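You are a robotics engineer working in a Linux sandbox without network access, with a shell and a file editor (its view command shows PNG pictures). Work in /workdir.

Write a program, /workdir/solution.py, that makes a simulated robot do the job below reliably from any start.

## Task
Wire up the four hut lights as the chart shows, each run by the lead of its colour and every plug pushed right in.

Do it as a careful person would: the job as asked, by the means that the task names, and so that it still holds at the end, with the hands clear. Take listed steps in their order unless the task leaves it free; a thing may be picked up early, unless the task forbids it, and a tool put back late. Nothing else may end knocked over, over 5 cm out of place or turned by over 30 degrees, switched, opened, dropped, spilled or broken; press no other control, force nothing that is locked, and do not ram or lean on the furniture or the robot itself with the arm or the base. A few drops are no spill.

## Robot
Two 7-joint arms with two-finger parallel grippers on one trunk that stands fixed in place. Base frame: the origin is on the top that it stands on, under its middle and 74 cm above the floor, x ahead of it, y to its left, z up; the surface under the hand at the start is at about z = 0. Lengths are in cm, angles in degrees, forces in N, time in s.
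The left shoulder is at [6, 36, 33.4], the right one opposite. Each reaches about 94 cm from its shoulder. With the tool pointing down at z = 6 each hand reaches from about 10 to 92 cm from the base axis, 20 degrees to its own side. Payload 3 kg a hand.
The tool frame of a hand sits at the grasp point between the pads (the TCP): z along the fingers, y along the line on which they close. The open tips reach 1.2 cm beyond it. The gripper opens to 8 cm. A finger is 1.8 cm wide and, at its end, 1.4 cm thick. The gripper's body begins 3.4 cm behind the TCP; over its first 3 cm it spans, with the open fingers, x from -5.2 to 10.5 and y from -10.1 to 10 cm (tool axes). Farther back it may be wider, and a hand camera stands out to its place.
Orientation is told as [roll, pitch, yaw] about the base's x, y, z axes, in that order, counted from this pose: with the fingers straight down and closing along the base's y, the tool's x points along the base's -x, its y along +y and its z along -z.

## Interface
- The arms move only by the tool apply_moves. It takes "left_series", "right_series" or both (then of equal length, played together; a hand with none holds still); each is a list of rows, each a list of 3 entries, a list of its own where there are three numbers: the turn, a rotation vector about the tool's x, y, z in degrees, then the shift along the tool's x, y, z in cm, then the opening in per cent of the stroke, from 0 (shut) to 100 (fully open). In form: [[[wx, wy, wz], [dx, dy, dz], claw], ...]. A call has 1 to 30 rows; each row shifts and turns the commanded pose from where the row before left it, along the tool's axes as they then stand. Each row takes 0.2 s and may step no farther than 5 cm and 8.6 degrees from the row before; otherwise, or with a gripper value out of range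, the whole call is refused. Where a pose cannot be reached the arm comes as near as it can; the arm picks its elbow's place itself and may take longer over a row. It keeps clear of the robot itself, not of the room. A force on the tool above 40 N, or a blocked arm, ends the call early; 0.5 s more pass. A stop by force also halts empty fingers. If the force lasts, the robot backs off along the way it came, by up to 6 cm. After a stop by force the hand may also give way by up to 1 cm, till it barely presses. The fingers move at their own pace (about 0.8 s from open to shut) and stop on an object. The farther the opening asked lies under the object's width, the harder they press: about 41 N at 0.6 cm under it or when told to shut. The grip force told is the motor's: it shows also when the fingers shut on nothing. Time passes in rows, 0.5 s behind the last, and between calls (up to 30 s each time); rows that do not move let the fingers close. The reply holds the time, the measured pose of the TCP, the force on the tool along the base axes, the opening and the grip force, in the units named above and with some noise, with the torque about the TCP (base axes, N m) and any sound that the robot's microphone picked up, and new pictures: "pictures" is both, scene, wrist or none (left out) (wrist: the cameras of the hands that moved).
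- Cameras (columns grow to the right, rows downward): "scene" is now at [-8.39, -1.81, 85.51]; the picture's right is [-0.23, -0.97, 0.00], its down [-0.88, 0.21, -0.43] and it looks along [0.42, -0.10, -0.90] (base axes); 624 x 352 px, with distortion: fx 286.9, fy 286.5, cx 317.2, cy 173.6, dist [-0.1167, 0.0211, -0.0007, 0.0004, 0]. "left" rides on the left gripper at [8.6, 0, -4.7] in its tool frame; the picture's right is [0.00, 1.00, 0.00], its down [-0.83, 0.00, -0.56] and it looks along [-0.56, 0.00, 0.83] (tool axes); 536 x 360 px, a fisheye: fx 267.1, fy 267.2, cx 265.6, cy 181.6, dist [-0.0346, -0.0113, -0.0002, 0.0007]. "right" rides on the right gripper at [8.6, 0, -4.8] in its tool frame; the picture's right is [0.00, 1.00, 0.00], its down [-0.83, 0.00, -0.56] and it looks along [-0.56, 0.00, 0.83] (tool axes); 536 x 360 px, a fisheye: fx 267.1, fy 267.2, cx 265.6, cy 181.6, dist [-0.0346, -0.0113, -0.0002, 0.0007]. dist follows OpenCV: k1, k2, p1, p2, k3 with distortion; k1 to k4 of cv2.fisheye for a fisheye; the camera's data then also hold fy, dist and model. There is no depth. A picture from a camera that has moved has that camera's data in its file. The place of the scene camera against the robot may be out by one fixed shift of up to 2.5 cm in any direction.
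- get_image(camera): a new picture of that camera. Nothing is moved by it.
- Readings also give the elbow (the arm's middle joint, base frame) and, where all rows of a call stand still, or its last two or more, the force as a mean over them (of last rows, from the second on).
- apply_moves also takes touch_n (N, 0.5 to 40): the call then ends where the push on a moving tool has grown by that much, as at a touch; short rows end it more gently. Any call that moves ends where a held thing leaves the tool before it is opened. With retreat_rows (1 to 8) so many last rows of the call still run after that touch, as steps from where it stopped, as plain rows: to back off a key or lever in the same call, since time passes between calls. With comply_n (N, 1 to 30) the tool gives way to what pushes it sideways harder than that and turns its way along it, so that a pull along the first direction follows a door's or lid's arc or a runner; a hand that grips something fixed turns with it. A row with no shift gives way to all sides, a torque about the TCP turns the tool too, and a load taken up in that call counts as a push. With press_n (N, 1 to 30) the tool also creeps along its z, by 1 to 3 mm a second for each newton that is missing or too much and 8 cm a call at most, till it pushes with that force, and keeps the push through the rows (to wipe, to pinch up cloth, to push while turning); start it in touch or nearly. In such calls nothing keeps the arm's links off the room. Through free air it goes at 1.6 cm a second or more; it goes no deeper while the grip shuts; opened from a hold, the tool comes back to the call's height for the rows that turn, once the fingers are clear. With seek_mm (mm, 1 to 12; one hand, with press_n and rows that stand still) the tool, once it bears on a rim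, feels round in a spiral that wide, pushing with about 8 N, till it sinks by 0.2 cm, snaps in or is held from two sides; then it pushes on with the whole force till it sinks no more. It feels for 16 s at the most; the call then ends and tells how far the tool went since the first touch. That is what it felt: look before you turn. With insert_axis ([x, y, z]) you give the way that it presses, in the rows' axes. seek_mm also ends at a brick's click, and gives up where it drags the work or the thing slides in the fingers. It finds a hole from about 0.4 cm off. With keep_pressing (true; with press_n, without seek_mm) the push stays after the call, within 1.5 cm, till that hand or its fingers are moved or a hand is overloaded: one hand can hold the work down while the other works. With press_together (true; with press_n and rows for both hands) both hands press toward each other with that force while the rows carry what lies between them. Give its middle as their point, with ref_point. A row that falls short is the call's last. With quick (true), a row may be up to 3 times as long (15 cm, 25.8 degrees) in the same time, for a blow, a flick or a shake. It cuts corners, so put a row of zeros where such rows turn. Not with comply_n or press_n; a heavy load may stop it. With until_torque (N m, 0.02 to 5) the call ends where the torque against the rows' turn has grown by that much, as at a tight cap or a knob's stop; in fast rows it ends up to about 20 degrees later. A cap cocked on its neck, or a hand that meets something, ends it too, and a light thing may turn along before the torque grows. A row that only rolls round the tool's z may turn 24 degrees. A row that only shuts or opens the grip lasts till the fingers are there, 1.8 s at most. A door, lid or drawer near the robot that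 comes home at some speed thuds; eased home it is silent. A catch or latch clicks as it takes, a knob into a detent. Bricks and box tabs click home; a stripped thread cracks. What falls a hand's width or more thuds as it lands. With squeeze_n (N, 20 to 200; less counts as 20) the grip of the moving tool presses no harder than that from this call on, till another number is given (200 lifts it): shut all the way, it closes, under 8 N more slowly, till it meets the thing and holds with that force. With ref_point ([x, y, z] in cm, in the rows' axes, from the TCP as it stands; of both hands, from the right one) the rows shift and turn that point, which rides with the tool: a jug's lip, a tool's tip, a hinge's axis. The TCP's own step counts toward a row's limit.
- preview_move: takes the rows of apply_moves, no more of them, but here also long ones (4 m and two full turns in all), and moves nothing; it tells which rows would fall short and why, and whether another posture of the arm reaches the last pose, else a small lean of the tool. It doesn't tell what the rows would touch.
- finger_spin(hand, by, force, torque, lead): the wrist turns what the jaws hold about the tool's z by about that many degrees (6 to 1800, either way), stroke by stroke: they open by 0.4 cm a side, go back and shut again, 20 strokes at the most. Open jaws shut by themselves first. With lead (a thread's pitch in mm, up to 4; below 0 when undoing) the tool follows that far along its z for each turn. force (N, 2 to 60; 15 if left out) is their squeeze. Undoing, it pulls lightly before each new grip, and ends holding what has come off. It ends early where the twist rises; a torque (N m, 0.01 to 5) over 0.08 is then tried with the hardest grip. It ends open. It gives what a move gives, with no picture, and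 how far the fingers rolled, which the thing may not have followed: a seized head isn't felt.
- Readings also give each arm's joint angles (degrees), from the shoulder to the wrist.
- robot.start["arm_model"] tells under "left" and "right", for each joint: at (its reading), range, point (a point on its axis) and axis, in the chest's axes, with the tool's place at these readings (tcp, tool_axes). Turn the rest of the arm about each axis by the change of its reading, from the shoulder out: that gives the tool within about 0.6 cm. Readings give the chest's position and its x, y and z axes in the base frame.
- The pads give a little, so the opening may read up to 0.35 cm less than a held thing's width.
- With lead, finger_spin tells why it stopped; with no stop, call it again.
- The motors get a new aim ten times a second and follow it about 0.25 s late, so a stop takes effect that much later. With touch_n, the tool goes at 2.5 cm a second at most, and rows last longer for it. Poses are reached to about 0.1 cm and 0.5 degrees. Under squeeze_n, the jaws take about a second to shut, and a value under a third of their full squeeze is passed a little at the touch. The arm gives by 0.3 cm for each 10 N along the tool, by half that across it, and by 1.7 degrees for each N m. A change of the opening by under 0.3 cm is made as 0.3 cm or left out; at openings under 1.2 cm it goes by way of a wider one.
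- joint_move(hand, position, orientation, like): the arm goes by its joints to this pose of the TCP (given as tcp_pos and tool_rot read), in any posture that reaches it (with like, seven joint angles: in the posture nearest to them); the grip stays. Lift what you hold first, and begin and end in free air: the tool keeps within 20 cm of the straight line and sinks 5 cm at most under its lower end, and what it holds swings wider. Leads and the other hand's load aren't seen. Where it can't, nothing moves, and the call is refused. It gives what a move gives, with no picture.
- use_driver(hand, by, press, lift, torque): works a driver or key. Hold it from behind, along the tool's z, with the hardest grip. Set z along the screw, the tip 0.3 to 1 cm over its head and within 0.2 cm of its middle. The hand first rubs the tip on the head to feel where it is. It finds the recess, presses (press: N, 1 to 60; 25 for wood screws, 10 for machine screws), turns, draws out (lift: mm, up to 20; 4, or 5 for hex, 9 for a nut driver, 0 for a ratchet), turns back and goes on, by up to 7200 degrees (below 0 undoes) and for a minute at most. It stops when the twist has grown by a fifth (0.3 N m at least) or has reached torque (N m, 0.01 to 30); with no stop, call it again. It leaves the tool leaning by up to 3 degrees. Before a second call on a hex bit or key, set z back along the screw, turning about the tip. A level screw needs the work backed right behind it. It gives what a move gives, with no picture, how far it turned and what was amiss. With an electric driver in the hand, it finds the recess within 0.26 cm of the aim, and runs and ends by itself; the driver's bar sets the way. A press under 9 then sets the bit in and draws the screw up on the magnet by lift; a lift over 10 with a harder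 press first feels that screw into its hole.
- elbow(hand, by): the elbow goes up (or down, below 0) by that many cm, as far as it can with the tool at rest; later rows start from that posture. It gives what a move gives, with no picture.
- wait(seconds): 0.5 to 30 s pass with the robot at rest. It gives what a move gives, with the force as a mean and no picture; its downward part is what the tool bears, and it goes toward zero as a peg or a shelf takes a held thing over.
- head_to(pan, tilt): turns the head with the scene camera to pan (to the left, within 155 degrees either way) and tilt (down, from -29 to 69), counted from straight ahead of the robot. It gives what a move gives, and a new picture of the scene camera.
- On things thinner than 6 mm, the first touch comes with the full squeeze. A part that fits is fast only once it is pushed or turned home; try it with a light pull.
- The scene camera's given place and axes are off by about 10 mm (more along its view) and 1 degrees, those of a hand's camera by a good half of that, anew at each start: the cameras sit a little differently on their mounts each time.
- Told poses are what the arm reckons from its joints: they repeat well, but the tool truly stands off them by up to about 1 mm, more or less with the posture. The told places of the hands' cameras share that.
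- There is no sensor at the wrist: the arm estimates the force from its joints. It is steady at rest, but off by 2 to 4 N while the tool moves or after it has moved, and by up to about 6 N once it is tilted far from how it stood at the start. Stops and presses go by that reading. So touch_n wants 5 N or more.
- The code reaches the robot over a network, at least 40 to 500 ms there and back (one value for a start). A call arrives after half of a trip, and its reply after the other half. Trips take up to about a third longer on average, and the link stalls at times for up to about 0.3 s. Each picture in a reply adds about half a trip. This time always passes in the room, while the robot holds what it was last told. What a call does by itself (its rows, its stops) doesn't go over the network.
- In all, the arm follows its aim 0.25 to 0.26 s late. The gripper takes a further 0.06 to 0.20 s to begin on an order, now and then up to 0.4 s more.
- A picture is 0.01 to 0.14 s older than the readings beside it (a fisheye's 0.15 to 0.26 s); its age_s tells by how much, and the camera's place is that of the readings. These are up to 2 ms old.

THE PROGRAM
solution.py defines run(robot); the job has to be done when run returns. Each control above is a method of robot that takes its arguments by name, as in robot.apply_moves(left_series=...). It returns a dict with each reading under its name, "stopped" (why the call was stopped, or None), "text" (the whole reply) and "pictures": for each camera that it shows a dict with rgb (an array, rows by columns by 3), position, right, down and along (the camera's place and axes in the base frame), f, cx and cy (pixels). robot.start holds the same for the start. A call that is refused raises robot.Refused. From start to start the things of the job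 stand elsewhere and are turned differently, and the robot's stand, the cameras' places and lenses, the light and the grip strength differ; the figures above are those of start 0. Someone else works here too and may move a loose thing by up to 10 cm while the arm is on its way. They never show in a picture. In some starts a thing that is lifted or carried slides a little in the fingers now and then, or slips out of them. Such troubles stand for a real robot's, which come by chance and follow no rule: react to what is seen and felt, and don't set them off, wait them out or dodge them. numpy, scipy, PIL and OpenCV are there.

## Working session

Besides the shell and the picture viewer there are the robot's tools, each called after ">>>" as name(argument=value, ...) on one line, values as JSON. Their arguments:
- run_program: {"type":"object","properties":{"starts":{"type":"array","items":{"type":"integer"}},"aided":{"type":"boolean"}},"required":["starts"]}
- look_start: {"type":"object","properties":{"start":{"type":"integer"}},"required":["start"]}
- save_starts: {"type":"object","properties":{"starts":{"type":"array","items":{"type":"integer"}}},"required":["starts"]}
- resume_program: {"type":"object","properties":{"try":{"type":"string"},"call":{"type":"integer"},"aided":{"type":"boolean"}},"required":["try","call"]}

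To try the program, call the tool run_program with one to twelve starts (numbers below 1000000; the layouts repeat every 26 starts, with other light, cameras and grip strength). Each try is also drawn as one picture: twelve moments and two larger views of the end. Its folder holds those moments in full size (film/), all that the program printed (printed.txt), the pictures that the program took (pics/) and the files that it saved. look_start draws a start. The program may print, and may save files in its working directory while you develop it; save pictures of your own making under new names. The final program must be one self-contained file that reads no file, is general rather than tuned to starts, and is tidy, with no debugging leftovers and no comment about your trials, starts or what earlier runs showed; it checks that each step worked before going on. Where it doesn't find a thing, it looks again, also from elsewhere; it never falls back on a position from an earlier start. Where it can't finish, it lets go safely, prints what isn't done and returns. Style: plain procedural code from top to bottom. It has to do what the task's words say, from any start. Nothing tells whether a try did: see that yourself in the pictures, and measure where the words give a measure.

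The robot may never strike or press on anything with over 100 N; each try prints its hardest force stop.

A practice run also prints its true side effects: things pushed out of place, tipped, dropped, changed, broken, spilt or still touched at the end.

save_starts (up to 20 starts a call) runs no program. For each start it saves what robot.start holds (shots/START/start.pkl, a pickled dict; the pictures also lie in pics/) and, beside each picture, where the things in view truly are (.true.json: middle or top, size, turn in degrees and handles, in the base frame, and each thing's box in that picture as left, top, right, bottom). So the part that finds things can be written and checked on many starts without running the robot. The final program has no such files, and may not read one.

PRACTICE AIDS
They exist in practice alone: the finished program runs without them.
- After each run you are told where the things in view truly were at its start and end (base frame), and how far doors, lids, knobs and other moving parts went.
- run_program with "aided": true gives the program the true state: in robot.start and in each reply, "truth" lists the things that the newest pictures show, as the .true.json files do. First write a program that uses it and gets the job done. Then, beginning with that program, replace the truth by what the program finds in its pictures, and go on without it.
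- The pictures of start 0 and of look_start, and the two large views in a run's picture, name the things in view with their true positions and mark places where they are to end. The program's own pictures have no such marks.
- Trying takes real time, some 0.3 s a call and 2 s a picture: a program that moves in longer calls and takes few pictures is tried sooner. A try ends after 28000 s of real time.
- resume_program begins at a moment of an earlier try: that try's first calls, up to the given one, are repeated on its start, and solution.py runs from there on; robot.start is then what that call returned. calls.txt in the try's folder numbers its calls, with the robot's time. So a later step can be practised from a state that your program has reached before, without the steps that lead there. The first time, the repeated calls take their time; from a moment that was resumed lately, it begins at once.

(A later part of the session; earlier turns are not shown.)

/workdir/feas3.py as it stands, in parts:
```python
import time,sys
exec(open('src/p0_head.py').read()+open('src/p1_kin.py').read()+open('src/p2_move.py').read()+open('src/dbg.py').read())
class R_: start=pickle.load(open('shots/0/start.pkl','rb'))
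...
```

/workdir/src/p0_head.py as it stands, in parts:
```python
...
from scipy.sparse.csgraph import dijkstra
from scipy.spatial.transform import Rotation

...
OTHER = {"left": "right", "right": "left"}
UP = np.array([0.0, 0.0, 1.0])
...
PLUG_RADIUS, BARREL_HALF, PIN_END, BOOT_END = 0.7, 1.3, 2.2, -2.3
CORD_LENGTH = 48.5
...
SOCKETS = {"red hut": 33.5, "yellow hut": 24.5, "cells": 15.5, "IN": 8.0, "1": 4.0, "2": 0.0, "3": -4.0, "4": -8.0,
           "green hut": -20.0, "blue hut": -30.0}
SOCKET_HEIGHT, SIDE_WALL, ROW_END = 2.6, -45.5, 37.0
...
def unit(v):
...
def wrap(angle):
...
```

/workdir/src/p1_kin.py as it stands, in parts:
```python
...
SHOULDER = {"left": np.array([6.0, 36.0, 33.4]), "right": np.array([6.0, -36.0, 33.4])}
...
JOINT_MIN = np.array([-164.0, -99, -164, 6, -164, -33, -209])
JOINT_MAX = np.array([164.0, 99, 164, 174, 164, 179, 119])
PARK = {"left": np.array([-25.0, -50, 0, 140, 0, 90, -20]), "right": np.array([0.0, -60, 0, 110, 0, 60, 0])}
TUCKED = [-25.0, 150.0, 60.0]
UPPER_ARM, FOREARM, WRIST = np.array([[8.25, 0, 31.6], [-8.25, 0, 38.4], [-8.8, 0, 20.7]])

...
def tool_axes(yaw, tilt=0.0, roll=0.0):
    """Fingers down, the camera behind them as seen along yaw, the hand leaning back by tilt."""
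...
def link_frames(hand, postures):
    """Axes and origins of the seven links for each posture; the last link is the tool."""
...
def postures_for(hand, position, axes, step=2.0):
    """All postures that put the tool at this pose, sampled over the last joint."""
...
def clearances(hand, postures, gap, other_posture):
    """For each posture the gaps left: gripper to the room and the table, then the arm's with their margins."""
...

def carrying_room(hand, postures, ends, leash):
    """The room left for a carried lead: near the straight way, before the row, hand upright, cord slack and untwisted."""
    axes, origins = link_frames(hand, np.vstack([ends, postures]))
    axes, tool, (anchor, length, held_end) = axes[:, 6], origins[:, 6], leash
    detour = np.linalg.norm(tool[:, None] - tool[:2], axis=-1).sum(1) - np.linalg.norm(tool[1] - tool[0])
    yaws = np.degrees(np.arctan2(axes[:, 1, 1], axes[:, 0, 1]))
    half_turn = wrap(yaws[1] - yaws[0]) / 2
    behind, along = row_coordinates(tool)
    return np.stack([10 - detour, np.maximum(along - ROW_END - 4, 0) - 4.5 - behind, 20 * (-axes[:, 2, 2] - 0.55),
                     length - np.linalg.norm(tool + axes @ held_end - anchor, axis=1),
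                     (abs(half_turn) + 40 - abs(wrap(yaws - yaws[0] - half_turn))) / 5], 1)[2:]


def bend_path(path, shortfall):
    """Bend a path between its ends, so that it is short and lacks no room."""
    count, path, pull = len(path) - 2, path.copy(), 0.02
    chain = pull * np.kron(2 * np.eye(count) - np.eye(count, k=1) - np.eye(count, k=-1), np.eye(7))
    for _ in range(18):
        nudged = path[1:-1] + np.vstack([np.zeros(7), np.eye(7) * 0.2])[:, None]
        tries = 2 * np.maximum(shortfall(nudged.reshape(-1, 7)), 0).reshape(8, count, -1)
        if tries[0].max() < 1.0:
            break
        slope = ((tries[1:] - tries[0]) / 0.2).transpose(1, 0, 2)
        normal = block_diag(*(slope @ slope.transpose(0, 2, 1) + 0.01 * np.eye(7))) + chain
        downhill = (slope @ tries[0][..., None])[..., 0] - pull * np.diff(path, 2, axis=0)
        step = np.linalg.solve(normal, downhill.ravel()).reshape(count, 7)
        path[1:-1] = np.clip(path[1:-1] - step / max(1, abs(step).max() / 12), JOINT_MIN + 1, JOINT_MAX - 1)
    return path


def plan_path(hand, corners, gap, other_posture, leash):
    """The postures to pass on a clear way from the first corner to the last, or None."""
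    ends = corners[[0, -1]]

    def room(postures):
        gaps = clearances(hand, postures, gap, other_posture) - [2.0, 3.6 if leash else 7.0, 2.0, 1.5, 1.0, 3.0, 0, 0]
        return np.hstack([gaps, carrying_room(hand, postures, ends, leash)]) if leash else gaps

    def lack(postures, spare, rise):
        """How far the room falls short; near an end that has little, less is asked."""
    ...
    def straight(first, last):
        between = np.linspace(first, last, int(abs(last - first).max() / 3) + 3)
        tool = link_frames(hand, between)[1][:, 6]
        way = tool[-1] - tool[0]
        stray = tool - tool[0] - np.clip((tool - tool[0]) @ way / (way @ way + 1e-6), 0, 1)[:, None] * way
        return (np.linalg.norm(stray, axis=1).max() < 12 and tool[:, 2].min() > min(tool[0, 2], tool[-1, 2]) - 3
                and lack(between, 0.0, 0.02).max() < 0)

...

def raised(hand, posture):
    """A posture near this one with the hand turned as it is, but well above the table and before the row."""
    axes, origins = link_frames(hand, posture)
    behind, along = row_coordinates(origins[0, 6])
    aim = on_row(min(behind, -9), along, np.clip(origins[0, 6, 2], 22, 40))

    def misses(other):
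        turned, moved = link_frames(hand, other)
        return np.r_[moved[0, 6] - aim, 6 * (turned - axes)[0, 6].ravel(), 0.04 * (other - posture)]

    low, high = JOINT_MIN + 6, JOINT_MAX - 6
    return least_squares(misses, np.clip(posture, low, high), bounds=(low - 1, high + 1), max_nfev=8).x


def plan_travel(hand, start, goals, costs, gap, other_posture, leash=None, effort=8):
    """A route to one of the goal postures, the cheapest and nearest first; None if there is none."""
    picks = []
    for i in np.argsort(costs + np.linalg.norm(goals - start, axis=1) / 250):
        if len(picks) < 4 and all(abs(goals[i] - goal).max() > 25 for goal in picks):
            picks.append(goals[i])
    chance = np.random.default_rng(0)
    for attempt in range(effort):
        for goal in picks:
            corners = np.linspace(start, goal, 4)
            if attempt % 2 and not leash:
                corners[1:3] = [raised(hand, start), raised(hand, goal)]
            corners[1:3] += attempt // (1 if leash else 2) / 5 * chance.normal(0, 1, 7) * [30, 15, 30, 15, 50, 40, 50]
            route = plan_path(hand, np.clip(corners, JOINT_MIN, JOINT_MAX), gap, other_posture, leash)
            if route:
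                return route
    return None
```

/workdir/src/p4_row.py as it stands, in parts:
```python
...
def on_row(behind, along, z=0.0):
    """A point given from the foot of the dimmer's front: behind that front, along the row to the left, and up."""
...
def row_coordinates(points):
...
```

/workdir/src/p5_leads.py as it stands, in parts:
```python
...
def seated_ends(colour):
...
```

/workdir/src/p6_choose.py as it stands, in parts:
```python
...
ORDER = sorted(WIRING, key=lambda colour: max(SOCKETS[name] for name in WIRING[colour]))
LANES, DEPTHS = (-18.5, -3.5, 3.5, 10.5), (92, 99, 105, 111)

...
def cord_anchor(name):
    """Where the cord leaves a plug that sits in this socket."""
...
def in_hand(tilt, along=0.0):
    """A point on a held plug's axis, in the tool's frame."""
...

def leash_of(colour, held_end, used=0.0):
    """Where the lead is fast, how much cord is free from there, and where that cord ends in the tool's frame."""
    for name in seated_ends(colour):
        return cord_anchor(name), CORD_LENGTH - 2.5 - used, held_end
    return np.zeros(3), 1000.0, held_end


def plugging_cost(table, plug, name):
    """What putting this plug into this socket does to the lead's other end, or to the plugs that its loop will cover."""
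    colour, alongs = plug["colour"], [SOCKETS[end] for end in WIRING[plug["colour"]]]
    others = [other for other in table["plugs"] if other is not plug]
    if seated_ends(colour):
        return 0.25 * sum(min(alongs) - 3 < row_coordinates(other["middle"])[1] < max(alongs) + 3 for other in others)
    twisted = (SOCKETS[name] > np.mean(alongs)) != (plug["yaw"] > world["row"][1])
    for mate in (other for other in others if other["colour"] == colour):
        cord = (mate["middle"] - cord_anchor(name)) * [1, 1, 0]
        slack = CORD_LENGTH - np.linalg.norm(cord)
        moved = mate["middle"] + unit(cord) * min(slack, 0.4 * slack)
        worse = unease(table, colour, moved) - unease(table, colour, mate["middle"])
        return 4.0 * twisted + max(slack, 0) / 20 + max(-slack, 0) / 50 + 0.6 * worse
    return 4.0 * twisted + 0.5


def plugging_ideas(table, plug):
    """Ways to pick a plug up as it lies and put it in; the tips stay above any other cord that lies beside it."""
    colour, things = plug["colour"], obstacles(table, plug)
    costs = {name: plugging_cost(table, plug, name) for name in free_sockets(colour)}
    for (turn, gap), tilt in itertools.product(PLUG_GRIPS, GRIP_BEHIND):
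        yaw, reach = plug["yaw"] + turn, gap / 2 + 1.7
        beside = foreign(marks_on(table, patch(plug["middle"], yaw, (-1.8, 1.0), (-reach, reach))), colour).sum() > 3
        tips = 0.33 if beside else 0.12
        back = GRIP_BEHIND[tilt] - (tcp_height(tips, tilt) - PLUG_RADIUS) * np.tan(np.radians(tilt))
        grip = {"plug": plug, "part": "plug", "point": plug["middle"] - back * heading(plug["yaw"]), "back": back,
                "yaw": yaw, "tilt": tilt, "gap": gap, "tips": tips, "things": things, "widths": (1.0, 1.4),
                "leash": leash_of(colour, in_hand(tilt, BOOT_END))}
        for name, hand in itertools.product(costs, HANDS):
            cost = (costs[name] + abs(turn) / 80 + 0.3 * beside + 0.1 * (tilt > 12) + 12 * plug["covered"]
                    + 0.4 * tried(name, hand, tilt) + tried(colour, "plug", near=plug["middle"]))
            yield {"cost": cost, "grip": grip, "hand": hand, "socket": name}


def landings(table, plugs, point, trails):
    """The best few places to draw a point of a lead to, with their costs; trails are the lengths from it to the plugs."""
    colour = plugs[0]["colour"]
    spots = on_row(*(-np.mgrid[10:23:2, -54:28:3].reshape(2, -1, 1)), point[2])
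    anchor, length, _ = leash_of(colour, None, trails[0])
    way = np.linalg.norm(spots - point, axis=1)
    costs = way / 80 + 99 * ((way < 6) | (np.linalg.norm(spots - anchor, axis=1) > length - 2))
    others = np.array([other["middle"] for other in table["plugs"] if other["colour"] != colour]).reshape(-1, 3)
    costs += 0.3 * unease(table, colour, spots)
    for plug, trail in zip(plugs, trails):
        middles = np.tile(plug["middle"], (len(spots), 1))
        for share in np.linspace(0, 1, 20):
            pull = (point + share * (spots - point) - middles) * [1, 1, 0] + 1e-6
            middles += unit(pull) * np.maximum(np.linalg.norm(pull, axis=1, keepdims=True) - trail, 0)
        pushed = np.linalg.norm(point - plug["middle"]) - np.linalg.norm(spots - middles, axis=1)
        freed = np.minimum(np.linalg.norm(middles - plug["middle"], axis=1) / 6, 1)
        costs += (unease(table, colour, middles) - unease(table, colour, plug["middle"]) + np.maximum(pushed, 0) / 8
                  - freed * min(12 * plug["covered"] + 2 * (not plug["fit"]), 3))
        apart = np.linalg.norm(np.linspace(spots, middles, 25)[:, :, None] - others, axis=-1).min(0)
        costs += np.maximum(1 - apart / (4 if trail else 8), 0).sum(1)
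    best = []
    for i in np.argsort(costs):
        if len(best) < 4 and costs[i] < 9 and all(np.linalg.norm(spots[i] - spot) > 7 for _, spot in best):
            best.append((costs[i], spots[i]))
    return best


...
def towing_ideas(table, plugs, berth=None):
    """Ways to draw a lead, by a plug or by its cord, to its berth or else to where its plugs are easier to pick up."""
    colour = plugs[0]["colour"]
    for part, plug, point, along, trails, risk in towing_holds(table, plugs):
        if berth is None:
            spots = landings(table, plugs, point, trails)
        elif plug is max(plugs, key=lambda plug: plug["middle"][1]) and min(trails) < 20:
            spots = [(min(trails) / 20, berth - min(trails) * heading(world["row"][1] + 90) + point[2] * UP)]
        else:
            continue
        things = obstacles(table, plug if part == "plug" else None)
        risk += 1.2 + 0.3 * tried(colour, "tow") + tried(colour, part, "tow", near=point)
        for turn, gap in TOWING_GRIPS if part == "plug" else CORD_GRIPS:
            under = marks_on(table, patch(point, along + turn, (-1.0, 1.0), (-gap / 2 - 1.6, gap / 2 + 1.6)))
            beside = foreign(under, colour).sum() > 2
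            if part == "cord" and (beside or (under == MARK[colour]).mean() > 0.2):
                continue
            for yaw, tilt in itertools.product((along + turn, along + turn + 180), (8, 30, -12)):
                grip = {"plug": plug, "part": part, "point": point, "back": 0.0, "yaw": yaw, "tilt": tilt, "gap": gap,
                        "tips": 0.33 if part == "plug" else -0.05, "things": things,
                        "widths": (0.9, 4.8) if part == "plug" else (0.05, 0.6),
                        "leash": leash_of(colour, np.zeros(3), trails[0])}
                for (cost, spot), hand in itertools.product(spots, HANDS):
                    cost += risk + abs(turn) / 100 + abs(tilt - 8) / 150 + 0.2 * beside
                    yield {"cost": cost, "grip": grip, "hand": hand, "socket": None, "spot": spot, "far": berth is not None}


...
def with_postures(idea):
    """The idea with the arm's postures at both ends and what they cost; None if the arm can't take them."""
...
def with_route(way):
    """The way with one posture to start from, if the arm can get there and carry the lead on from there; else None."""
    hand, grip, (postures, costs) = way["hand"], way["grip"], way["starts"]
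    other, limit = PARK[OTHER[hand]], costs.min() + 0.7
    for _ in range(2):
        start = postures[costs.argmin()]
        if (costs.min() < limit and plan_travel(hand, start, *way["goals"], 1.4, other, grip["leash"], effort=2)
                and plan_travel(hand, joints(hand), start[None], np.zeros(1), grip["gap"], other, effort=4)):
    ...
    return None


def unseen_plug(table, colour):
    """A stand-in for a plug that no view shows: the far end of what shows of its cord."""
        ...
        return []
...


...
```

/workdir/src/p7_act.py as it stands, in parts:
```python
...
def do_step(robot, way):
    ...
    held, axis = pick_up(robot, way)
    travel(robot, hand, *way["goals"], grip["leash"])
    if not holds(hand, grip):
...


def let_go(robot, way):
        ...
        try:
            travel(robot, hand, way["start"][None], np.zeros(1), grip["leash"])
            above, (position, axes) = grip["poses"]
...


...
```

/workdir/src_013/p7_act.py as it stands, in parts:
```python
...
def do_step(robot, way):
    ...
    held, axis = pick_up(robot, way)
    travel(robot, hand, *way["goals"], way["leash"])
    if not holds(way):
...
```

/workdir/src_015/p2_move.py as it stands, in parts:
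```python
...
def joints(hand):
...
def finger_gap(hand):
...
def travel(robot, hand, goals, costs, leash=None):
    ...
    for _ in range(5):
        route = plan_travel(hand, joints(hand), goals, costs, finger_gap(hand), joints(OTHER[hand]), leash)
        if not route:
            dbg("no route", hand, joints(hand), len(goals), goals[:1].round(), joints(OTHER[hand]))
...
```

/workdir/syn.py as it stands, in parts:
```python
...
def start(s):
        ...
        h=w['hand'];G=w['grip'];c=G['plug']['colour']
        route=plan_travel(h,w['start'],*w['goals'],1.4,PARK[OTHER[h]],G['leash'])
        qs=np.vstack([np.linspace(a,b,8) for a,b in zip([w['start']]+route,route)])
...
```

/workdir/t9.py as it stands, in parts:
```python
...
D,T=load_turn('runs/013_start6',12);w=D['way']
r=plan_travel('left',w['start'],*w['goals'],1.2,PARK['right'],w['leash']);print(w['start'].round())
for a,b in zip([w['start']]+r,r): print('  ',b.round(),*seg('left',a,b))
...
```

```bash
cd /workdir; cat > sc.py <<'E'
from syn import *
start(0)
h='left'
for z in (7,13,20):
  for yaw in (90,45,0,270):
    out=[]
    for lean in (0,15,30):
        r=[]
        for y in (10,20,28,36,46,56):
            ok=[]
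            for x in range(14,46,1):
                p=np.array([x,y,z],float);d=unit((p-SHOULDER[h])*[1,1,0])
                A=Rotation.from_rotvec(np.cross(UP,d)*lean,degrees=True).as_matrix()@tool_axes(yaw,0)
                q=postures_for(h,p,A,6)
                if len(q) and ((clearances(h,q,1.4,PARK['right'])-[2,3.6,2,1.5,1,3,0,0]).min(1)>0).any(): ok.append(x)
            r.append('%2d-%2d'%(ok[0],ok[-1]) if ok else '  -  ')
        out.append(' '.join(r))
    print(z,'%3d'%yaw,' | '.join(out))
E
python sc.py
```

```text
7  90 14-27 14-27 25-36 27-45 23-45 14-45 | 17-26 14-26 22-29 25-45 20-45 14-45 | 18-25 14-24 20-23 24-44 18-45 14-45
7  45 19-31 20-29 25-29 24-45 24-45 14-45 | 19-31 16-28 23-28 22-45 22-45 14-45 | 19-29 14-25 21-24 21-45 20-45 14-45
7   0 14-32 17-32 24-35 27-45 22-45 14-45 | 16-31 14-31 22-34 25-45 18-45 14-45 | 17-30 14-29 19-29 23-43 18-45 14-45
7 270 14-27 16-27 25-36 27-45 23-45 14-45 | 17-26 14-26 22-29 25-45 20-45 14-45 | 18-25 14-24 20-23 23-45 18-45 14-45
13  90 14-35 20-35 27-40 30-45 26-45 14-45 | 14-35 21-35 26-36 31-45 25-45 14-45 | 14-27 14-27 20-33 25-45 18-45 14-45
13  45 14-35 23-35 27-40 27-45 25-45 14-45 | 15-35 24-36 27-37 28-45 25-45 15-45 | 17-33 14-28 21-28 22-45 20-45 14-45
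13   0 14-36 20-36 26-44 27-45 25-45 16-45 | 14-37 21-37 26-40 28-45 25-45 14-45 | 14-35 14-34 20-33 23-43 18-45 14-45
13 270 15-35 20-35 28-40 30-45 26-45 14-45 | 14-35 21-35 26-36 28-45 25-45 14-45 | 14-27 14-27 20-33 23-45 18-45 14-45
20  90 14-39 27-39 31-45 35-45 30-45 23-45 | 14-37 17-37 25-38 29-45 25-45 14-45 | 14-34 14-33 22-33 24-45 20-45 14-45
20  45 14-41 29-41 31-41 32-45 30-45 22-45 | 14-39 21-38 26-38 27-45 25-45 15-45 | 14-36 14-35 22-34 23-45 20-45 14-45
20   0 14-44 27-44 31-45 32-45 30-45 23-45 | 14-42 20-42 24-43 28-45 25-45 14-45 | 14-39 14-38 20-38 24-45 20-45 14-45
20 270 14-39 27-39 31-45 32-45 30-45 23-45 | 14-37 19-37 25-38 28-45 25-45 14-45 | 14-34 14-33 21-33 24-45 19-45 14-45
```

```bash
cd /workdir; cat > ed.py <<'E'
def sub(f,a,b,n=1):
    f='/workdir/src/'+f if '/' not in f and f.startswith(('p','dbg')) else f
    s=open(f).read(); assert s.count(a)>=1,(f,a); open(f,'w').write(s.replace(a,b) if n==0 else s.replace(a,b,n))
def between(f,a,b,new):
    f='/workdir/src/'+f
    s=open(f).read(); i=s.index(a); j=s.index(b,i) if b else len(s); open(f,'w').write(s[:i]+new+s[j:])
E
python - <<'E'
from ed import *
between('p1_kin.py','def carrying_room','def bend_path','''def off_line(points, corners):
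    """How far each point lies from the line through these corners."""
    legs, offsets = np.diff(corners, axis=0), points[:, None] - corners[:-1]
    shares = np.clip((offsets * legs).sum(-1) / ((legs ** 2).sum(-1) + 1e-6), 0, 1)
    return np.linalg.norm(offsets - shares[..., None] * legs, axis=-1).min(1)


def carrying_room(hand, postures, ends, leash):
    """The room left for a carried lead: on its track, low, before the row, hand upright, cord slack and untwisted."""
    axes, origins = link_frames(hand, np.vstack([ends, postures]))
    axes, tool, (anchor, length, held_end, track) = axes[:, 6], origins[:, 6], leash
    stray = off_line(tool[:, :2], np.vstack([tool[0], *track, tool[1]])[:, :2])
    yaws = np.degrees(np.arctan2(axes[:, 1, 1], axes[:, 0, 1]))
    half_turn = wrap(yaws[1] - yaws[0]) / 2
    behind, along = row_coordinates(tool)
    return np.stack([(4.5 if len(track) else 12) - stray, 24 - tool[:, 2], np.maximum(along - ROW_END - 4, 0) - 4.5 - behind,
                     20 * (-axes[:, 2, 2] - 0.55), length - np.linalg.norm(tool + axes @ held_end - anchor, axis=1),
                     (abs(half_turn) + 40 - abs(wrap(yaws - yaws[0] - half_turn))) / 5], 1)[2:]


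''')
between('p1_kin.py','        way = tool[-1] - tool[0]','                and lack(between','''        return (off_line(tool, tool[[0, -1]]).max() < 12 and tool[:, 2].min() > min(tool[0, 2], tool[-1, 2]) - 3
''')
between('p1_kin.py','def raised','    def misses','''def raised(point):
    """A point near this one that is well above the table and before the row."""
    behind, along = row_coordinates(point)
    return on_row(min(behind, -9), along, np.clip(point[2], 22, 40))


def moved(hand, posture, aim):
    """A posture near this one with the hand turned as it is, but at aim."""
    axes = link_frames(hand, posture)[0]

''')
sub('p1_kin.py','''        turned, moved = link_frames(hand, other)
        return np.r_[moved[0, 6] - aim''','''        turned, origins = link_frames(hand, other)
        return np.r_[origins[0, 6] - aim''')
sub('p1_kin.py','''            if attempt % 2 and not leash:
                corners[1:3] = [raised(hand, start), raised(hand, goal)]
''','''            if attempt % 2 and not leash:
                corners[1:3] = [moved(hand, end, raised(link_frames(hand, end)[1][0, 6])) for end in (start, goal)]
            for i, point in enumerate(leash[3] if leash else ()):
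                corners[i + 1] = moved(hand, corners[i + 1], point)
''')
between('p6_choose.py','def leash_of','def plugging_cost','''def leash_of(colour, held_end, used=0.0, track=()):
    """Where the lead is fast, how much cord is free from there, where that cord ends in the tool's frame, and its track."""
    for name in seated_ends(colour):
        return cord_anchor(name), CORD_LENGTH - 2.5 - used, held_end, ()
    return np.zeros(3), 1000.0, held_end, track


def track_in(point, name):
    """Two points to pass on a long pull to a socket, which lay the cord well before the row."""
    start, end = row_coordinates(point)[1], max(SOCKETS[name] + 6, -12)
    return [on_row(-12, min(start - 15, 28), 12), on_row(-14, end, 10)] if start > end + 20 else ()


def track_out(point, berth):
    """Two points to pass on the pull to a berth: between the row's end and the left arm's foot, then into the lane."""
    (behind, along), lane = row_coordinates(point), row_coordinates(berth)[0]
    along = max(along + 4, ROW_END)
    return [on_row(np.clip(behind + lane / 3, -13, -7), along, 14), on_row(max(lane - 3, -13), along + 20, 13)]


''')
sub('p6_choose.py','''"widths": (1.0, 1.4),
                "leash": leash_of(colour, in_hand(tilt, BOOT_END))}''','''"widths": (1.0, 1.4)}''')
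sub('p6_choose.py','''"hand": hand, "socket": name}''','''"hand": hand, "socket": name,
                   "leash": leash_of(colour, in_hand(tilt, BOOT_END), track=track_in(plug["middle"], name))}''')
sub('p6_choose.py','anchor, length, _ = leash_of(colour, None, trails[0])','anchor, length, *_ = leash_of(colour, None, trails[0])')
sub('p6_choose.py','''(0.05, 0.6),
                        "leash": leash_of(colour, np.zeros(3), trails[0])}''','''(0.05, 0.6)}''')
sub('p6_choose.py','''"far": berth is not None}''','''"far": berth is not None, "leash": leash}''')
sub('p6_choose.py','''        risk += 1.2''','''        leash = leash_of(colour, np.zeros(3), trails[0], () if berth is None else track_out(point, berth))
        risk += 1.2''')
sub('p6_choose.py','other, grip["leash"], effort=2','other, way["leash"], effort=2')
sub('p6_choose.py','LANES, DEPTHS = (-18.5, -3.5, 3.5, 10.5)','LANES, DEPTHS = (-17.0, -6.0, 1.0, 8.0)')
sub('p7_act.py','*way["goals"], grip["leash"])','*way["goals"], way["leash"])')
sub('p7_act.py','np.zeros(1), grip["leash"])','np.zeros(1), (*way["leash"][:3], ()))')
sub('syn.py',"G['leash']","w['leash']")
E
sh mk.sh; time python syn.py 0 2 6 11
```

```text
start 0
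0 TURN 0 yellow [33.1  2.4] 95 left tow plug [33.1  2.4] to [47.5 91.4] turn -180 tilt -12 tips 0.33 cost 2.17 cpu 0.4
      rest [44. 38.] path 33,1,6 33,10,12 33,22,13 34,29,11 47,51,10 48,68,8 47,90,6 6
0 no route for black left None [26.1  8.9  0.7] 90 8
0 no route for black left None [26.1  8.9  0.7] 270 8
0 TURN 1 black [26.1  8.9] 90 left tow plug [26.1  8.9] to [33.5 85.4] turn -180 tilt -12 tips 0.33 cost 2.63 cpu 4.1
      rest [32. 32.] path 26,7,6 27,16,10 30,25,13 33,34,12 34,49,10 34,60,8 33,84,6 5
0 TURN 2 red [32.7 26.2] 81 left tow plug [32.7 26.2] to [40.5 97.4] turn -160 tilt 8 tips 0.33 cost 3.24 cpu 0.4
      rest [37. 46.] path 32,27,6 38,35,8 39,48,12 42,57,12 41,70,10 42,83,8 40,98,6 3
0 TURN 3 blue [36.8 12.6] 82 left tow plug [36.8 12.6] to [22.5 78.4] turn -90 tilt 30 tips 0.33 cost 4.29 cpu 1.6
      rest [28. 27.] path 33,13,6 33,22,9 31,38,7 29,48,6 27,58,6 23,69,6 19,77,6 5
0 TURN 4 green [19.6 12.3] 93 right tow plug [19.6 12.3] to [23.5 19.4] turn 0 tilt 8 tips 0.33 cost 1.68 cpu 1.9
start 2
0 TURN 0 yellow [32.   6.7] 94 left tow plug [32.   6.7] to [47.5 91.4] turn 160 tilt -12 tips 0.33 cost 2.60 cpu 0.8
      rest [44. 38.] path 31,5,6 33,7,10 33,24,13 35,29,12 40,34,11 49,63,7 47,90,6 6
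0 TURN 1 red [24.7 16.1] 103 left tow plug [24.7 16.1] to [40.5 97.4] turn -180 tilt -12 tips 0.33 cost 2.67 cpu 0.3
      rest [40. 44.] path 24,14,6 28,19,12 35,34,11 41,50,10 42,72,8 42,85,8 40,96,6 5
0 no route for black left None [26.5  4.4  0.7] 89 8
0 TURN 2 black [26.5  4.4] 89 left tow plug [26.5  4.4] to [33.5 85.4] turn -180 tilt 8 tips 0.33 cost 2.70 cpu 3.1
      rest [32. 34.] path 26,5,6 26,15,9 29,23,12 31,35,11 34,46,9 35,59,7 33,86,6 4
0 TURN 3 blue [35.5 26.2] 92 left tow plug [35.5 26.2] to [22.5 78.4] turn -180 tilt 30 tips 0.33 cost 3.33 cpu 0.2
      rest [31. 31.] path 35,29,6 34,31,8 30,33,13 31,43,11 27,58,10 26,67,7 21,81,6 3
0 TURN 4 green [33.1 19.1] 89 right tow cord [32.7  6.7] to [17.5 13.4] turn 151 tilt -12 tips -0.05 cost 0.87 cpu 1.8
start 6
0 TURN 0 black [28.2  8. ] 89 left tow plug [28.2  8. ] to [40.5 85.4] turn -180 tilt -12 tips 0.33 cost 2.45 cpu 0.3
      rest [37. 32.] path 28,6,6 26,9,8 31,13,12 31,24,12 40,47,11 41,64,8 40,84,6 6
0 no route for red left None [22.5 20.2  0.7] 91 30
0 TURN 1 yellow [35.4  2.2] 86 left tow plug [35.4  2.2] to [47.5 91.4] turn -90 tilt 8 tips 0.33 cost 3.06 cpu 3.4
      rest [43. 40.] path 34,2,6 33,10,9 33,26,11 36,30,11 45,41,12 48,65,8 46,91,6 6
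0 no route for red left None [22.5 20.2  0.7] 91 30
0 no route for red left None [22.5 20.2  0.7] 111 30
0 no route for red left None [22.5 20.2  0.7] 71 30
0 no route for red left None [22.5 20.2  0.7] 131 30
0 TURN 2 red [22.5 20.2] 91 left tow plug [22.5 20.2] to [33.5 97.4] turn 0 tilt 8 tips 0.33 cost 3.44 cpu 12.0
      rest [32. 45.] path 22,19,6 32,33,9 34,43,9 34,55,7 35,65,7 36,76,7 33,96,6 4
0 TURN 3 blue [32.1 16.1] 93 left tow plug [32.1 16.1] to [22.5 78.4] turn -40 tilt 30 tips 0.33 cost 3.95 cpu 0.5
      rest [30. 24.] path 30,13,6 29,19,6 29,24,6 30,33,6 30,48,6 27,59,6 23,75,6 5
0 TURN 4 green [18.8  5.5] 94 left tow cord [19.7 -9.8] to [25.5 19.4] turn 3 tilt 30 tips -0.05 cost 1.86 cpu 2.2
start 11
0 TURN 0 black [28.1  7.1] 89 left tow plug [28.1  7.1] to [40.5 85.4] turn -180 tilt -12 tips 0.33 cost 2.38 cpu 0.6
      rest [37. 32.] path 28,5,6 29,8,9 31,19,12 34,28,12 40,44,8 43,64,6 40,84,6 8
0 no route for yellow left None [37.  17.2  0.7] 360 30
0 no route for red left None [28.4 24.9  0.7] 77 30
0 TURN 1 red [28.4 24.9] 77 left tow plug [28.4 24.9] to [33.5 97.4] turn -40 tilt 8 tips 0.33 cost 3.60 cpu 6.1
      rest [30. 45.] path 27,24,6 29,33,6 32,40,6 33,53,6 35,63,6 35,75,6 33,96,6 4
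0 no route for yellow left None [37.  17.2  0.7] 360 30
0 TURN 2 blue [35.7  8.2] 87 left tow plug [35.7  8.2] to [22.5 78.4] turn -90 tilt 30 tips 0.33 cost 4.69 cpu 3.7
      rest [29. 27.] path 32,8,6 33,21,8 32,31,8 28,48,6 27,58,6 24,68,6 19,77,6 4
0 no route for yellow left None [37.  17.2  0.7] 360 30
0 TURN 3 yellow [ 37.1 -36. ] -90 left tow cord [ 37.  -26.9] to [ 21.5 -16.6] turn 0 tilt 8 tips -0.05 cost 9.19 cpu 3.4
real	0m49.859s
user	0m49.741s
sys	0m0.300s
```

```bash
cd /workdir; cat > sc2.py <<'E'
from syn import *
import syn
G=syn.__dict__
leads=start(6)
old=G['bend_path']
def bp(path,sf):
    p=old(path,sf);s=sf(p)
    if G.get('V'):
        print('  init',path[[0,len(path)//3,2*len(path)//3,-1]].round().astype(int).tolist())
        i=np.unravel_index(s.argmax(),s.shape);print('  worst',s.max().round(1),i,len(p),link_frames('left',p[i[0]])[1][0,6].round(),s.max(0).round(1))
    return p
G['bend_path']=bp
for P,yaw,tilt,gap,berth in (((26.1,8.9),90,8,2.4,on_row(-6,99)),((22.5,20.2),91,30,2.4,on_row(-6,111)),((37,17.2),0,30,5.8,on_row(8,105))):
    P=np.array([*P,.7]);g=dict(point=P,yaw=yaw,tilt=tilt,gap=gap,tips=.33,things=[],part='plug',plug=dict(colour='red',yaw=90))
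    w=with_postures(dict(grip=g,hand='left',socket=None,spot=berth+.7*UP,far=True,cost=0,leash=(np.zeros(3),1000,np.zeros(3),track_out(P,berth))))
    G['V']=1;q,c=w['starts'];print(P,len(q),c.min())
    print(plan_travel('left',q[c.argmin()],*w['goals'],1.4,PARK['right'],w['leash'],effort=1) is not None)
    print('to', plan_travel('left',PARK['left'],q[c.argmin()][None],np.zeros(1),gap,PARK['right'],effort=1) is not None)
E
python sc2.py
```

```text
[26.1  8.9  0.7] 38 0.7964885870691063
  init [[-1, 11, 49, 159, -36, 24, -187], [6, -19, 23, 169, 12, 49, -122], [-19, -15, 4, 169, 5, 43, -58], [-31, 30, -26, 129, 26, 19, 7]]
  worst 1.6 (np.int64(10), np.int64(13)) 22 [23. 19. 10.] [  -0.3    0.2   -2.8   -2.6   -7.5  -14.5   -3.8 -511.6    0.2  -12.6   -7.4    0.7 -907.3    1.6]
  init [[-1, 11, 49, 159, -36, 24, -187], [3, -19, 26, 169, 10, 48, -116], [-27, -13, 10, 167, 2, 41, -46], [-51, 26, -9, 130, 1, 17, 25]]
  worst 1.6 (np.int64(9), np.int64(13)) 22 [23. 19. 10.] [  -0.3    0.2   -2.8   -2.7   -7.5  -14.9   -3.8 -511.8    0.3  -12.6   -7.4    0.7 -907.3    1.6]
  init [[-1, 11, 49, 159, -36, 24, -187], [9, -18, 17, 169, 14, 50, -125], [-11, -15, -5, 169, 7, 45, -62], [-10, 39, -46, 126, 54, 28, -11]]
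  worst 1.6 (np.int64(10), np.int64(13)) 22 [23. 18. 10.] [  -0.2    0.3   -1.9   -2.4   -7.5  -14.2   -3.8 -510.2    0.2  -12.6   -7.4    0.7 -907.3    1.6]
  init [[-1, 11, 49, 159, -36, 24, -187], [-1, -19, 31, 169, 7, 48, -110], [-38, -10, 19, 164, -4, 39, -32], [-75, 27, 13, 129, -27, 19, 45]]
  worst 1.7 (np.int64(9), np.int64(13)) 22 [23. 20. 10.] [  -0.3    0.2   -2.8   -2.7   -7.5  -15.1   -3.8 -511.8    0.2  -12.7   -7.4    0.7 -907.3    1.7]
False
  init [[-25, -50, 0, 140, 0, 90, -20], [-18, -31, 15, 146, -11, 69, -72], [-9, -8, 34, 153, -25, 44, -135], [-1, 11, 49, 159, -36, 24, -187]]
  worst 0.8 (np.int64(13), np.int64(0)) 17 [35. 18. 13.] [   0.8   -0.3    0.    -4.    -6.9  -20.3   -2.9 -514. ]
to False
[22.5 20.2  0.7] 40 0.9015977190015418
  init [[22, 5, 32, 164, -30, 42, -187], [11, -14, 1, 167, 16, 54, -115], [-11, -2, -20, 160, 28, 40, -55], [-3, 65, -58, 113, 99, 26, -41]]
  worst 1.6 (np.int64(8), np.int64(13)) 22 [19. 17. 10.] [  -3.4    0.4   -1.6   -0.2   -6.6  -11.7   -2.1 -509.     0.3  -12.6  -10.9    0.7 -898.5    1.6]
  init [[22, 5, 32, 164, -30, 42, -187], [8, -18, 11, 169, 17, 51, -129], [-23, -11, -3, 166, 23, 40, -72], [-25, 47, -31, 113, 81, 4, -41]]
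  worst 1.6 (np.int64(9), np.int64(13)) 22 [19. 17. 10.] [  -3.4    0.3   -3.4   -0.5   -6.6  -12.6   -2.1 -511.8    0.2  -12.5  -10.9    0.6 -898.5    1.6]
  init [[22, 5, 32, 164, -30, 42, -187], [13, -18, 27, 169, -13, 50, -97], [-31, -9, 22, 165, -41, 40, 3], [-89, 39, 20, 112, -92, 15, 93]]
  worst 1.6 (np.int64(11), np.int64(13)) 26 [19. 17. 10.] [  -3.4    0.3   -4.3    0.    -6.2  -11.7   -2.1 -511.9    0.2  -12.7  -10.9    0.7 -898.5    1.6]
  init [[22, 5, 32, 164, -30, 42, -187], [-15, -5, 46, 169, -22, 55, -88], [-118, 48, 99, 169, -73, 73, -2], [-114, 52, 49, 113, -104, 34, 89]]
  worst 1.7 (np.int64(13), np.int64(13)) 27 [20. 20. 10.] [  -3.4    0.7   -4.1   -1.7   -5.   -13.7   -2.1 -512.     1.1  -12.3  -10.8    0.6 -898.5    1.7]
False
  init [[-25, -50, 0, 140, 0, 90, -20], [-9, -32, 11, 148, -10, 74, -76], [6, -13, 21, 156, -20, 58, -131], [22, 5, 32, 164, -30, 42, -187]]
  worst 0.1 (np.int64(4), np.int64(2)) 16 [35. 43. 39.] [   0.    -0.3    0.1   -5.1   -6.6  -19.2   -2.1 -514. ]
to False
[37.  17.2  0.7] 75 0.7349767349911489
  init [[64, 9, -30, 158, -131, 16, -195], [44, -11, -8, 167, -64, 39, -163], [-14, 4, 0, 149, -7, 32, -118], [-60, 42, 1, 101, 51, 36, -109]]
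  worst 9.7 (np.int64(10), np.int64(8)) 21 [36.  5. 12.] [   0.2    0.1    0.5   -4.6   -7.6  -15.7   -2.3 -519.2    9.7   -0.     2.6    1.7 -896.3    2.4]
  init [[64, 9, -30, 158, -131, 16, -195], [39, -11, -4, 168, -62, 38, -165], [-24, -2, 15, 157, -20, 26, -120], [-84, 45, 27, 104, 23, 27, -93]]
  worst 7.1 (np.int64(11), np.int64(8)) 21 [34.  7. 11.] [  -0.3   -0.    -4.    -3.4   -6.5  -16.5   -1.5 -520.4    7.1    0.     0.1    1.1 -896.3    2.1]
  init [[64, 9, -30, 158, -131, 16, -195], [51, -8, -13, 164, -60, 45, -162], [0, 13, -21, 137, 11, 45, -116], [-36, 46, -28, 99, 72, 49, -117]]
  worst 2.4 (np.int64(10), np.int64(13)) 21 [41. 72. 23.] [  -0.3    0.5    0.5   -4.4   -7.6  -20.1   -2.4 -518.     0.6    0.     0.3    1.  -896.3    2.4]
  init [[64, 9, -30, 158, -131, 16, -195], [4, -10, 8, 168, -100, 8, -129], [-36, -1, 24, 158, -27, 22, -114], [-98, 52, 41, 105, -5, 25, -75]]
  worst 3.8 (np.int64(11), np.int64(9)) 21 [41. 74. 26.] [   0.6    0.    -0.6   -7.1    0.2  -22.2    1.2 -520.7    0.5    3.8    0.7    0.4 -896.3    2. ]
False
  init [[-25, -50, 0, 140, 0, 90, -20], [3, -32, -9, 146, -41, 67, -75], [36, -9, -21, 152, -90, 39, -140], [64, 9, -30, 158, -131, 16, -195]]
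  worst 0.8 (np.int64(14), np.int64(0)) 17 [36. 13. 14.] [   0.8   -0.3    0.    -7.7   -7.6  -27.4   -3.3 -514. ]
to False
```

```bash
cd /workdir; python - <<'E'
from ed import *
between('p1_kin.py','def carrying_room','def bend_path','')
between('p1_kin.py','def plan_path',None,'''def corner_cuts(path, allowed):
    """The postures of a path at which the arm has to change its course; None where even a step isn't allowed."""
    route, i = [], 0
    while i < len(path) - 1:
        j = i
        while j < len(path) - 1 and allowed(np.linspace(path[i], path[j + 1], int(abs(path[j + 1] - path[i]).max() / 3) + 3)):
            j += 1
        if j == i:
            return None
        route.append(path[j])
        i = j
    return route


def lacking(hand, ends, gap, other_posture, height):
    """A measure of how far postures fall short of room to travel in; near an end that has little, less is asked."""
    def room(postures):
        return clearances(hand, postures, gap, other_posture) - [2.0, height, 2.0, 1.5, 1.0, 3.0, 0, 0]

    def lack(postures, spare, rise):
        away = np.linalg.norm(postures[:, None] - ends, axis=-1)
        return np.minimum((at_ends - 0.3 + rise * away[..., None]).min(1), spare) - room(postures)

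    at_ends = room(ends)
    return lack


def tool_places(hand, postures):
    return link_frames(hand, postures)[1][:, 6]


def plan_path(hand, corners, gap, other_posture):
    """The postures to pass on a clear way from the first corner to the last, or None."""
    def allowed(postures):
        tool = tool_places(hand, postures)
        return (off_line(tool, tool[[0, -1]]).max() < 12 and tool[:, 2].min() > min(tool[0, 2], tool[-1, 2]) - 3
                and lack(postures, 0.0, 0.02).max() < 0)

    lack = lacking(hand, corners[[0, -1]], gap, other_posture, 7.0)
    along = np.r_[0, np.cumsum(abs(np.diff(corners, axis=0)).max(1) + 1e-6)]
    span = np.linalg.norm(np.diff(tool_places(hand, corners[[0, -1]]), axis=0))
    shares = np.linspace(0, along[-1], int(max(along[-1] / 12, span / 4)) + 3)
    path = np.stack([np.interp(shares, along, corners[:, j]) for j in range(7)], 1)
    return corner_cuts(bend_path(path, lambda postures: lack(postures, 1.5, 0.1)), allowed)


def raised(hand, posture):
    """A posture near this one with the hand turned as it is, but well above the table and before the row."""
    axes, origins = link_frames(hand, posture)
    behind, along = row_coordinates(origins[0, 6])
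    aim = on_row(min(behind, -9), along, np.clip(origins[0, 6, 2], 22, 40))

    def misses(other):
        turned, moved = link_frames(hand, other)
        return np.r_[moved[0, 6] - aim, 6 * (turned - axes)[0, 6].ravel(), 0.04 * (other - posture)]

    low, high = JOINT_MIN + 6, JOINT_MAX - 6
    return least_squares(misses, np.clip(posture, low, high), bounds=(low - 1, high + 1), max_nfev=8).x


def plan_travel(hand, start, goals, costs, gap, other_posture, effort=8):
    """A route for the empty hand to one of the goal postures, the cheapest and nearest first; None if there is none."""
    picks = []
    for i in np.argsort(costs + np.linalg.norm(goals - start, axis=1) / 250):
        if len(picks) < 4 and all(abs(goals[i] - goal).max() > 25 for goal in picks):
            picks.append(goals[i])
    chance = np.random.default_rng(0)
    for attempt in range(effort):
        for goal in picks:
            corners = np.linspace(start, goal, 4)
            if attempt % 2:
                corners[1:3] = [raised(hand, start), raised(hand, goal)]
            corners[1:3] += attempt // 2 / 5 * chance.normal(0, 1, 7) * [30, 15, 30, 15, 50, 40, 50]
            route = plan_path(hand, np.clip(corners, JOINT_MIN, JOINT_MAX), gap, other_posture)
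            if route:
                return route
    return None


def carrying_postures(hand, point, side, axes, leash):
    """Postures with the hand near this point of a track and about so turned, and what their straying costs."""
    anchor, length, held_end, _ = leash
    postures, costs = [np.zeros((0, 7))], [np.zeros(0)]
    for aside, height, lean in itertools.product((0, -4, 4), (7, 11, 15), LEANS):
        place = point + aside * side + height * UP
        behind, along = row_coordinates(place)
        if behind < max(along - ROW_END - 4, 0) - 4 and np.linalg.norm(place + lean @ axes @ held_end - anchor) < length:
            postures.append(postures_for(hand, place, lean @ axes, 8.0))
            costs.append(np.full(len(postures[-1]), abs(aside) / 20 + abs(height - 10) / 40 + 1 - lean[2, 2]))
    return np.vstack(postures), np.concatenate(costs)


def plan_carry(hand, starts, goals, leash):
    """The cheapest postures that lead from one of the starts to one of the goals along a track, low over the table."""
    ends = np.array([postures[costs.argmin()] for postures, costs in (starts, goals)])
    axes, (first, last) = link_frames(hand, ends)[0][:, 6], tool_places(hand, ends)
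    corners = np.array([first, *(point for point in leash[3] if (point - first)[1] * (last - point)[1] > 0), last]) * [1, 1, 0]
    lengths = np.r_[0, np.cumsum(np.linalg.norm(np.diff(corners, axis=0), axis=1) + 1e-6)]
    turn = Rotation.from_matrix(axes[1] @ axes[0].T)
    shares = np.linspace(0, 1, int(max(lengths[-1] / 7, turn.magnitude() / 0.3)) + 3)
    points = np.stack([np.interp(shares * lengths[-1], lengths, corners[:, j]) for j in range(3)], 1)
    sides = unit(np.cross(UP, np.gradient(points, axis=0) + 1e-6))
    paths, totals, other = starts[0][:, None], starts[1], PARK[OTHER[hand]]
    for k in range(1, len(shares)):
        postures, costs = goals
        if k < len(shares) - 1:
            postures, costs = carrying_postures(hand, points[k], sides[k], (turn ** shares[k]).as_matrix() @ axes[0], leash)
        steps = cdist(paths[:, -1], postures)
        sums = totals[:, None] + np.where(steps < 55, (steps / 60) ** 2, np.inf)
        costs = costs + sums.min(0)
        best = [i for i in np.argsort(costs)[:500] if costs[i] < np.inf]
        if best and k < len(shares) - 1:
            gaps = clearances(hand, postures[best], 1.4, other) - [2.2, 4.0, 1.5, 1.0, 0.7, 2.0, 0, 0]
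            costs[best] += np.where(gaps.min(1) > 0, 0.2 * np.exp(-abs(gaps) / 1.5).sum(1), np.inf)
            best = [i for i in best if costs[i] < np.inf]
        if not best:
            return None
        paths, totals = np.hstack([paths[sums.argmin(0)[best]], postures[best, None]]), costs[best]
    return paths[totals.argmin()]


def carrying_route(hand, path):
    """The path of a carried lead, with only those stops that keep it on its track and clear of things."""
    def allowed(postures):
        step = abs(postures[[0, -1], None] - path).max(-1).argmin(1)
        room = clearances(hand, postures, 1.4, PARK[OTHER[hand]])
        least = np.minimum(room[[0, -1]].min(0) - 0.3, [2.0, 3.6, 1.5, 1.0, 0.7, 2.0, 0, 0])
        if step[1] - step[0] < 2:
            return (room > np.minimum(least, [0.7, 2.0, 0, 0, 0, 0, 0, 0])).all()
        return (room > least).all() and off_line(tool_places(hand, postures), tool_places(hand, path)).max() < 3

    return corner_cuts(path, allowed)
''')
sub('p1_kin.py','''TUCKED = [-25.0, 150.0, 60.0]
''','''LEANS = Rotation.from_euler("xy", list(itertools.product((0, -18, 18), repeat=2)), degrees=True).as_matrix()
''')
sub('p0_head.py','from scipy.spatial.transform','from scipy.spatial.distance import cdist\nfrom scipy.spatial.transform')
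sub('p2_move.py','''        route = plan_travel(hand, joints(hand), goals, costs, finger_gap(hand), joints(OTHER[hand]), leash)
''','''        if leash:
            path = plan_carry(hand, (joints(hand)[None], np.zeros(1)), (goals, costs), leash)
            route = path is not None and carrying_route(hand, path)
        else:
            route = plan_travel(hand, joints(hand), goals, costs, finger_gap(hand), joints(OTHER[hand]))
''')
between('p6_choose.py','''    other, limit = PARK''','def unseen_plug','''    limit = costs.min() + 0.7
    for _ in range(2):
        near = costs < limit
        path = plan_carry(hand, (postures[near], costs[near]), way["goals"], way["leash"]) if near.any() else None
        if path is None:
            break
        if carrying_route(hand, path) and plan_travel(hand, joints(hand), path[:1], np.zeros(1), grip["gap"], PARK[OTHER[hand]], 4):
            return dict(way, start=path[0])
        costs = costs + 9 * (abs(postures - path[0]).max(1) < 40)
    return None


''')
sub('p6_choose.py','''[on_row(-12, min(start - 15, 28), 12), on_row(-14, end, 10)]''','''[on_row(-12, min(start - 15, 28)), on_row(-14, end)]''')
sub('p6_choose.py','along, 14), on_row(max(lane - 3, -13), along + 20, 13)]','along), on_row(max(lane - 3, -13), along + 20)]')
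sub('syn.py',"route=plan_travel(h,w['start'],*w['goals'],1.4,PARK[OTHER[h]],w['leash'])","route=carrying_route(h,plan_carry(h,(w['start'][None],np.zeros(1)),w['goals'],w['leash']))")
E
grep -n TUCKED src/*; sh mk.sh; time python syn.py 0 2 6 11
```

```text
start 0
0 TURN 0 yellow [33.1  2.4] 95 left tow plug [33.1  2.4] to [47.5 91.4] turn -180 tilt -12 tips 0.33 cost 2.17 cpu 1.3
      rest [44. 38.] path 33,1,6 33,5,10 34,12,10 33,25,10 46,44,11 47,69,11 47,90,6 4
0 no route for black left None [26.1  8.9  0.7] 90 8
0 no route for black left None [26.1  8.9  0.7] 270 8
0 TURN 1 black [26.1  8.9] 90 left tow plug [26.1  8.9] to [33.5 85.4] turn -180 tilt -12 tips 0.33 cost 2.63 cpu 4.0
      rest [31. 32.] path 26,7,6 27,16,13 28,25,13 29,39,11 33,49,10 32,62,11 33,84,6 4
0 TURN 2 red [32.7 26.2] 81 left tow plug [32.7 26.2] to [40.5 97.4] turn -160 tilt 8 tips 0.33 cost 3.24 cpu 1.2
      rest [36. 47.] path 32,27,6 36,36,7 37,50,11 41,63,12 39,80,10 40,89,9 40,98,6 3
0 TURN 3 blue [36.8 12.6] 82 left tow plug [36.8 12.6] to [22.5 78.4] turn -90 tilt 30 tips 0.33 cost 4.29 cpu 0.6
      rest [27. 26.] path 33,13,6 31,21,6 33,30,7 25,48,11 25,61,10 20,72,10 19,77,6 4
0 TURN 4 green [19.6 12.3] 93 right tow plug [19.6 12.3] to [23.5 19.4] turn 0 tilt 8 tips 0.33 cost 1.70 cpu 2.2
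start 2
0 TURN 0 yellow [32.   6.7] 94 left tow plug [32.   6.7] to [47.5 91.4] turn 160 tilt -12 tips 0.33 cost 2.60 cpu 1.5
      rest [43. 38.] path 31,5,6 31,10,10 33,20,11 37,29,10 45,46,11 45,65,11 47,90,6 5
0 TURN 1 red [24.7 16.1] 103 left tow plug [24.7 16.1] to [40.5 97.4] turn -180 tilt -12 tips 0.33 cost 2.67 cpu 1.1
      rest [38. 44.] path 24,14,6 27,22,9 34,32,11 38,60,11 41,73,11 40,85,10 40,96,6 4
0 no route for black left None [26.5  4.4  0.7] 89 8
0 TURN 2 black [26.5  4.4] 89 left tow plug [26.5  4.4] to [33.5 85.4] turn -180 tilt 8 tips 0.33 cost 2.70 cpu 2.5
      rest [30. 34.] path 26,5,6 26,17,11 26,24,10 27,30,10 31,55,11 33,80,11 33,86,6 6
0 TURN 3 blue [35.5 26.2] 92 left tow plug [35.5 26.2] to [22.5 78.4] turn -180 tilt 30 tips 0.33 cost 3.33 cpu 0.5
      rest [30. 30.] path 35,29,6 31,30,6 29,33,7 27,41,10 27,57,10 23,71,10 21,81,6 4
0 TURN 4 green [33.1 19.1] 89 right tow cord [32.7  6.7] to [17.5 13.4] turn 151 tilt -12 tips -0.05 cost 0.87 cpu 1.9
start 6
0 TURN 0 black [28.2  8. ] 89 left tow plug [28.2  8. ] to [40.5 85.4] turn -180 tilt -12 tips 0.33 cost 2.45 cpu 0.9
      rest [36. 32.] path 28,6,6 28,12,10 28,18,11 33,23,14 34,36,10 39,65,11 40,84,6 6
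0 TURN 1 red [22.5 20.2] 91 left tow plug [22.5 20.2] to [33.5 97.4] turn 0 tilt 30 tips 0.33 cost 2.95 cpu 0.8
      rest [30. 42.] path 22,17,6 29,33,10 32,43,9 30,51,7 33,62,9 32,74,11 33,94,6 4
0 TURN 2 yellow [35.4  2.2] 86 left tow plug [35.4  2.2] to [47.5 91.4] turn -90 tilt 8 tips 0.33 cost 3.06 cpu 1.1
      rest [42. 40.] path 34,2,6 33,12,10 34,23,10 44,40,11 46,71,11 46,85,10 46,91,6 5
0 TURN 3 blue [32.1 16.1] 93 left tow plug [32.1 16.1] to [22.5 78.4] turn -40 tilt 30 tips 0.33 cost 3.95 cpu 0.6
      rest [30. 24.] path 30,13,6 28,20,7 31,27,6 31,36,8 26,51,13 27,64,16 23,75,6 7
0 TURN 4 green [18.8  5.5] 94 left tow cord [19.7 -9.8] to [25.5 19.4] turn 3 tilt 30 tips -0.05 cost 1.86 cpu 2.8
start 11
0 TURN 0 black [28.1  7.1] 89 left tow plug [28.1  7.1] to [40.5 85.4] turn -180 tilt -12 tips 0.33 cost 2.38 cpu 1.0
      rest [35. 32.] path 28,5,6 24,11,10 31,24,14 35,36,13 40,53,10 39,71,10 40,84,6 5
0 no route for yellow left None [37.  17.2  0.7] 360 30
0 TURN 1 red [28.4 24.9] 77 left tow plug [28.4 24.9] to [33.5 97.4] turn 0 tilt 30 tips 0.33 cost 3.26 cpu 1.3
      rest [28. 42.] path 27,21,6 26,27,14 32,38,7 29,45,6 31,57,11 32,81,10 33,94,6 6
0 no route for yellow left None [37.  17.2  0.7] 360 30
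0 TURN 2 blue [35.7  8.2] 87 left tow plug [35.7  8.2] to [22.5 78.4] turn -90 tilt 30 tips 0.33 cost 4.69 cpu 0.9
      rest [28. 27.] path 32,8,6 31,18,6 33,32,5 29,40,6 26,46,7 24,54,10 19,77,6 5
0 no route for yellow left None [37.  17.2  0.7] 360 30
0 TURN 3 yellow [ 37.1 -36. ] -90 left tow cord [ 37.  -26.9] to [ 21.5 -16.6] turn 0 tilt 8 tips -0.05 cost 9.19 cpu 1.3
real	0m36.928s
user	0m35.290s
sys	0m1.622s
```

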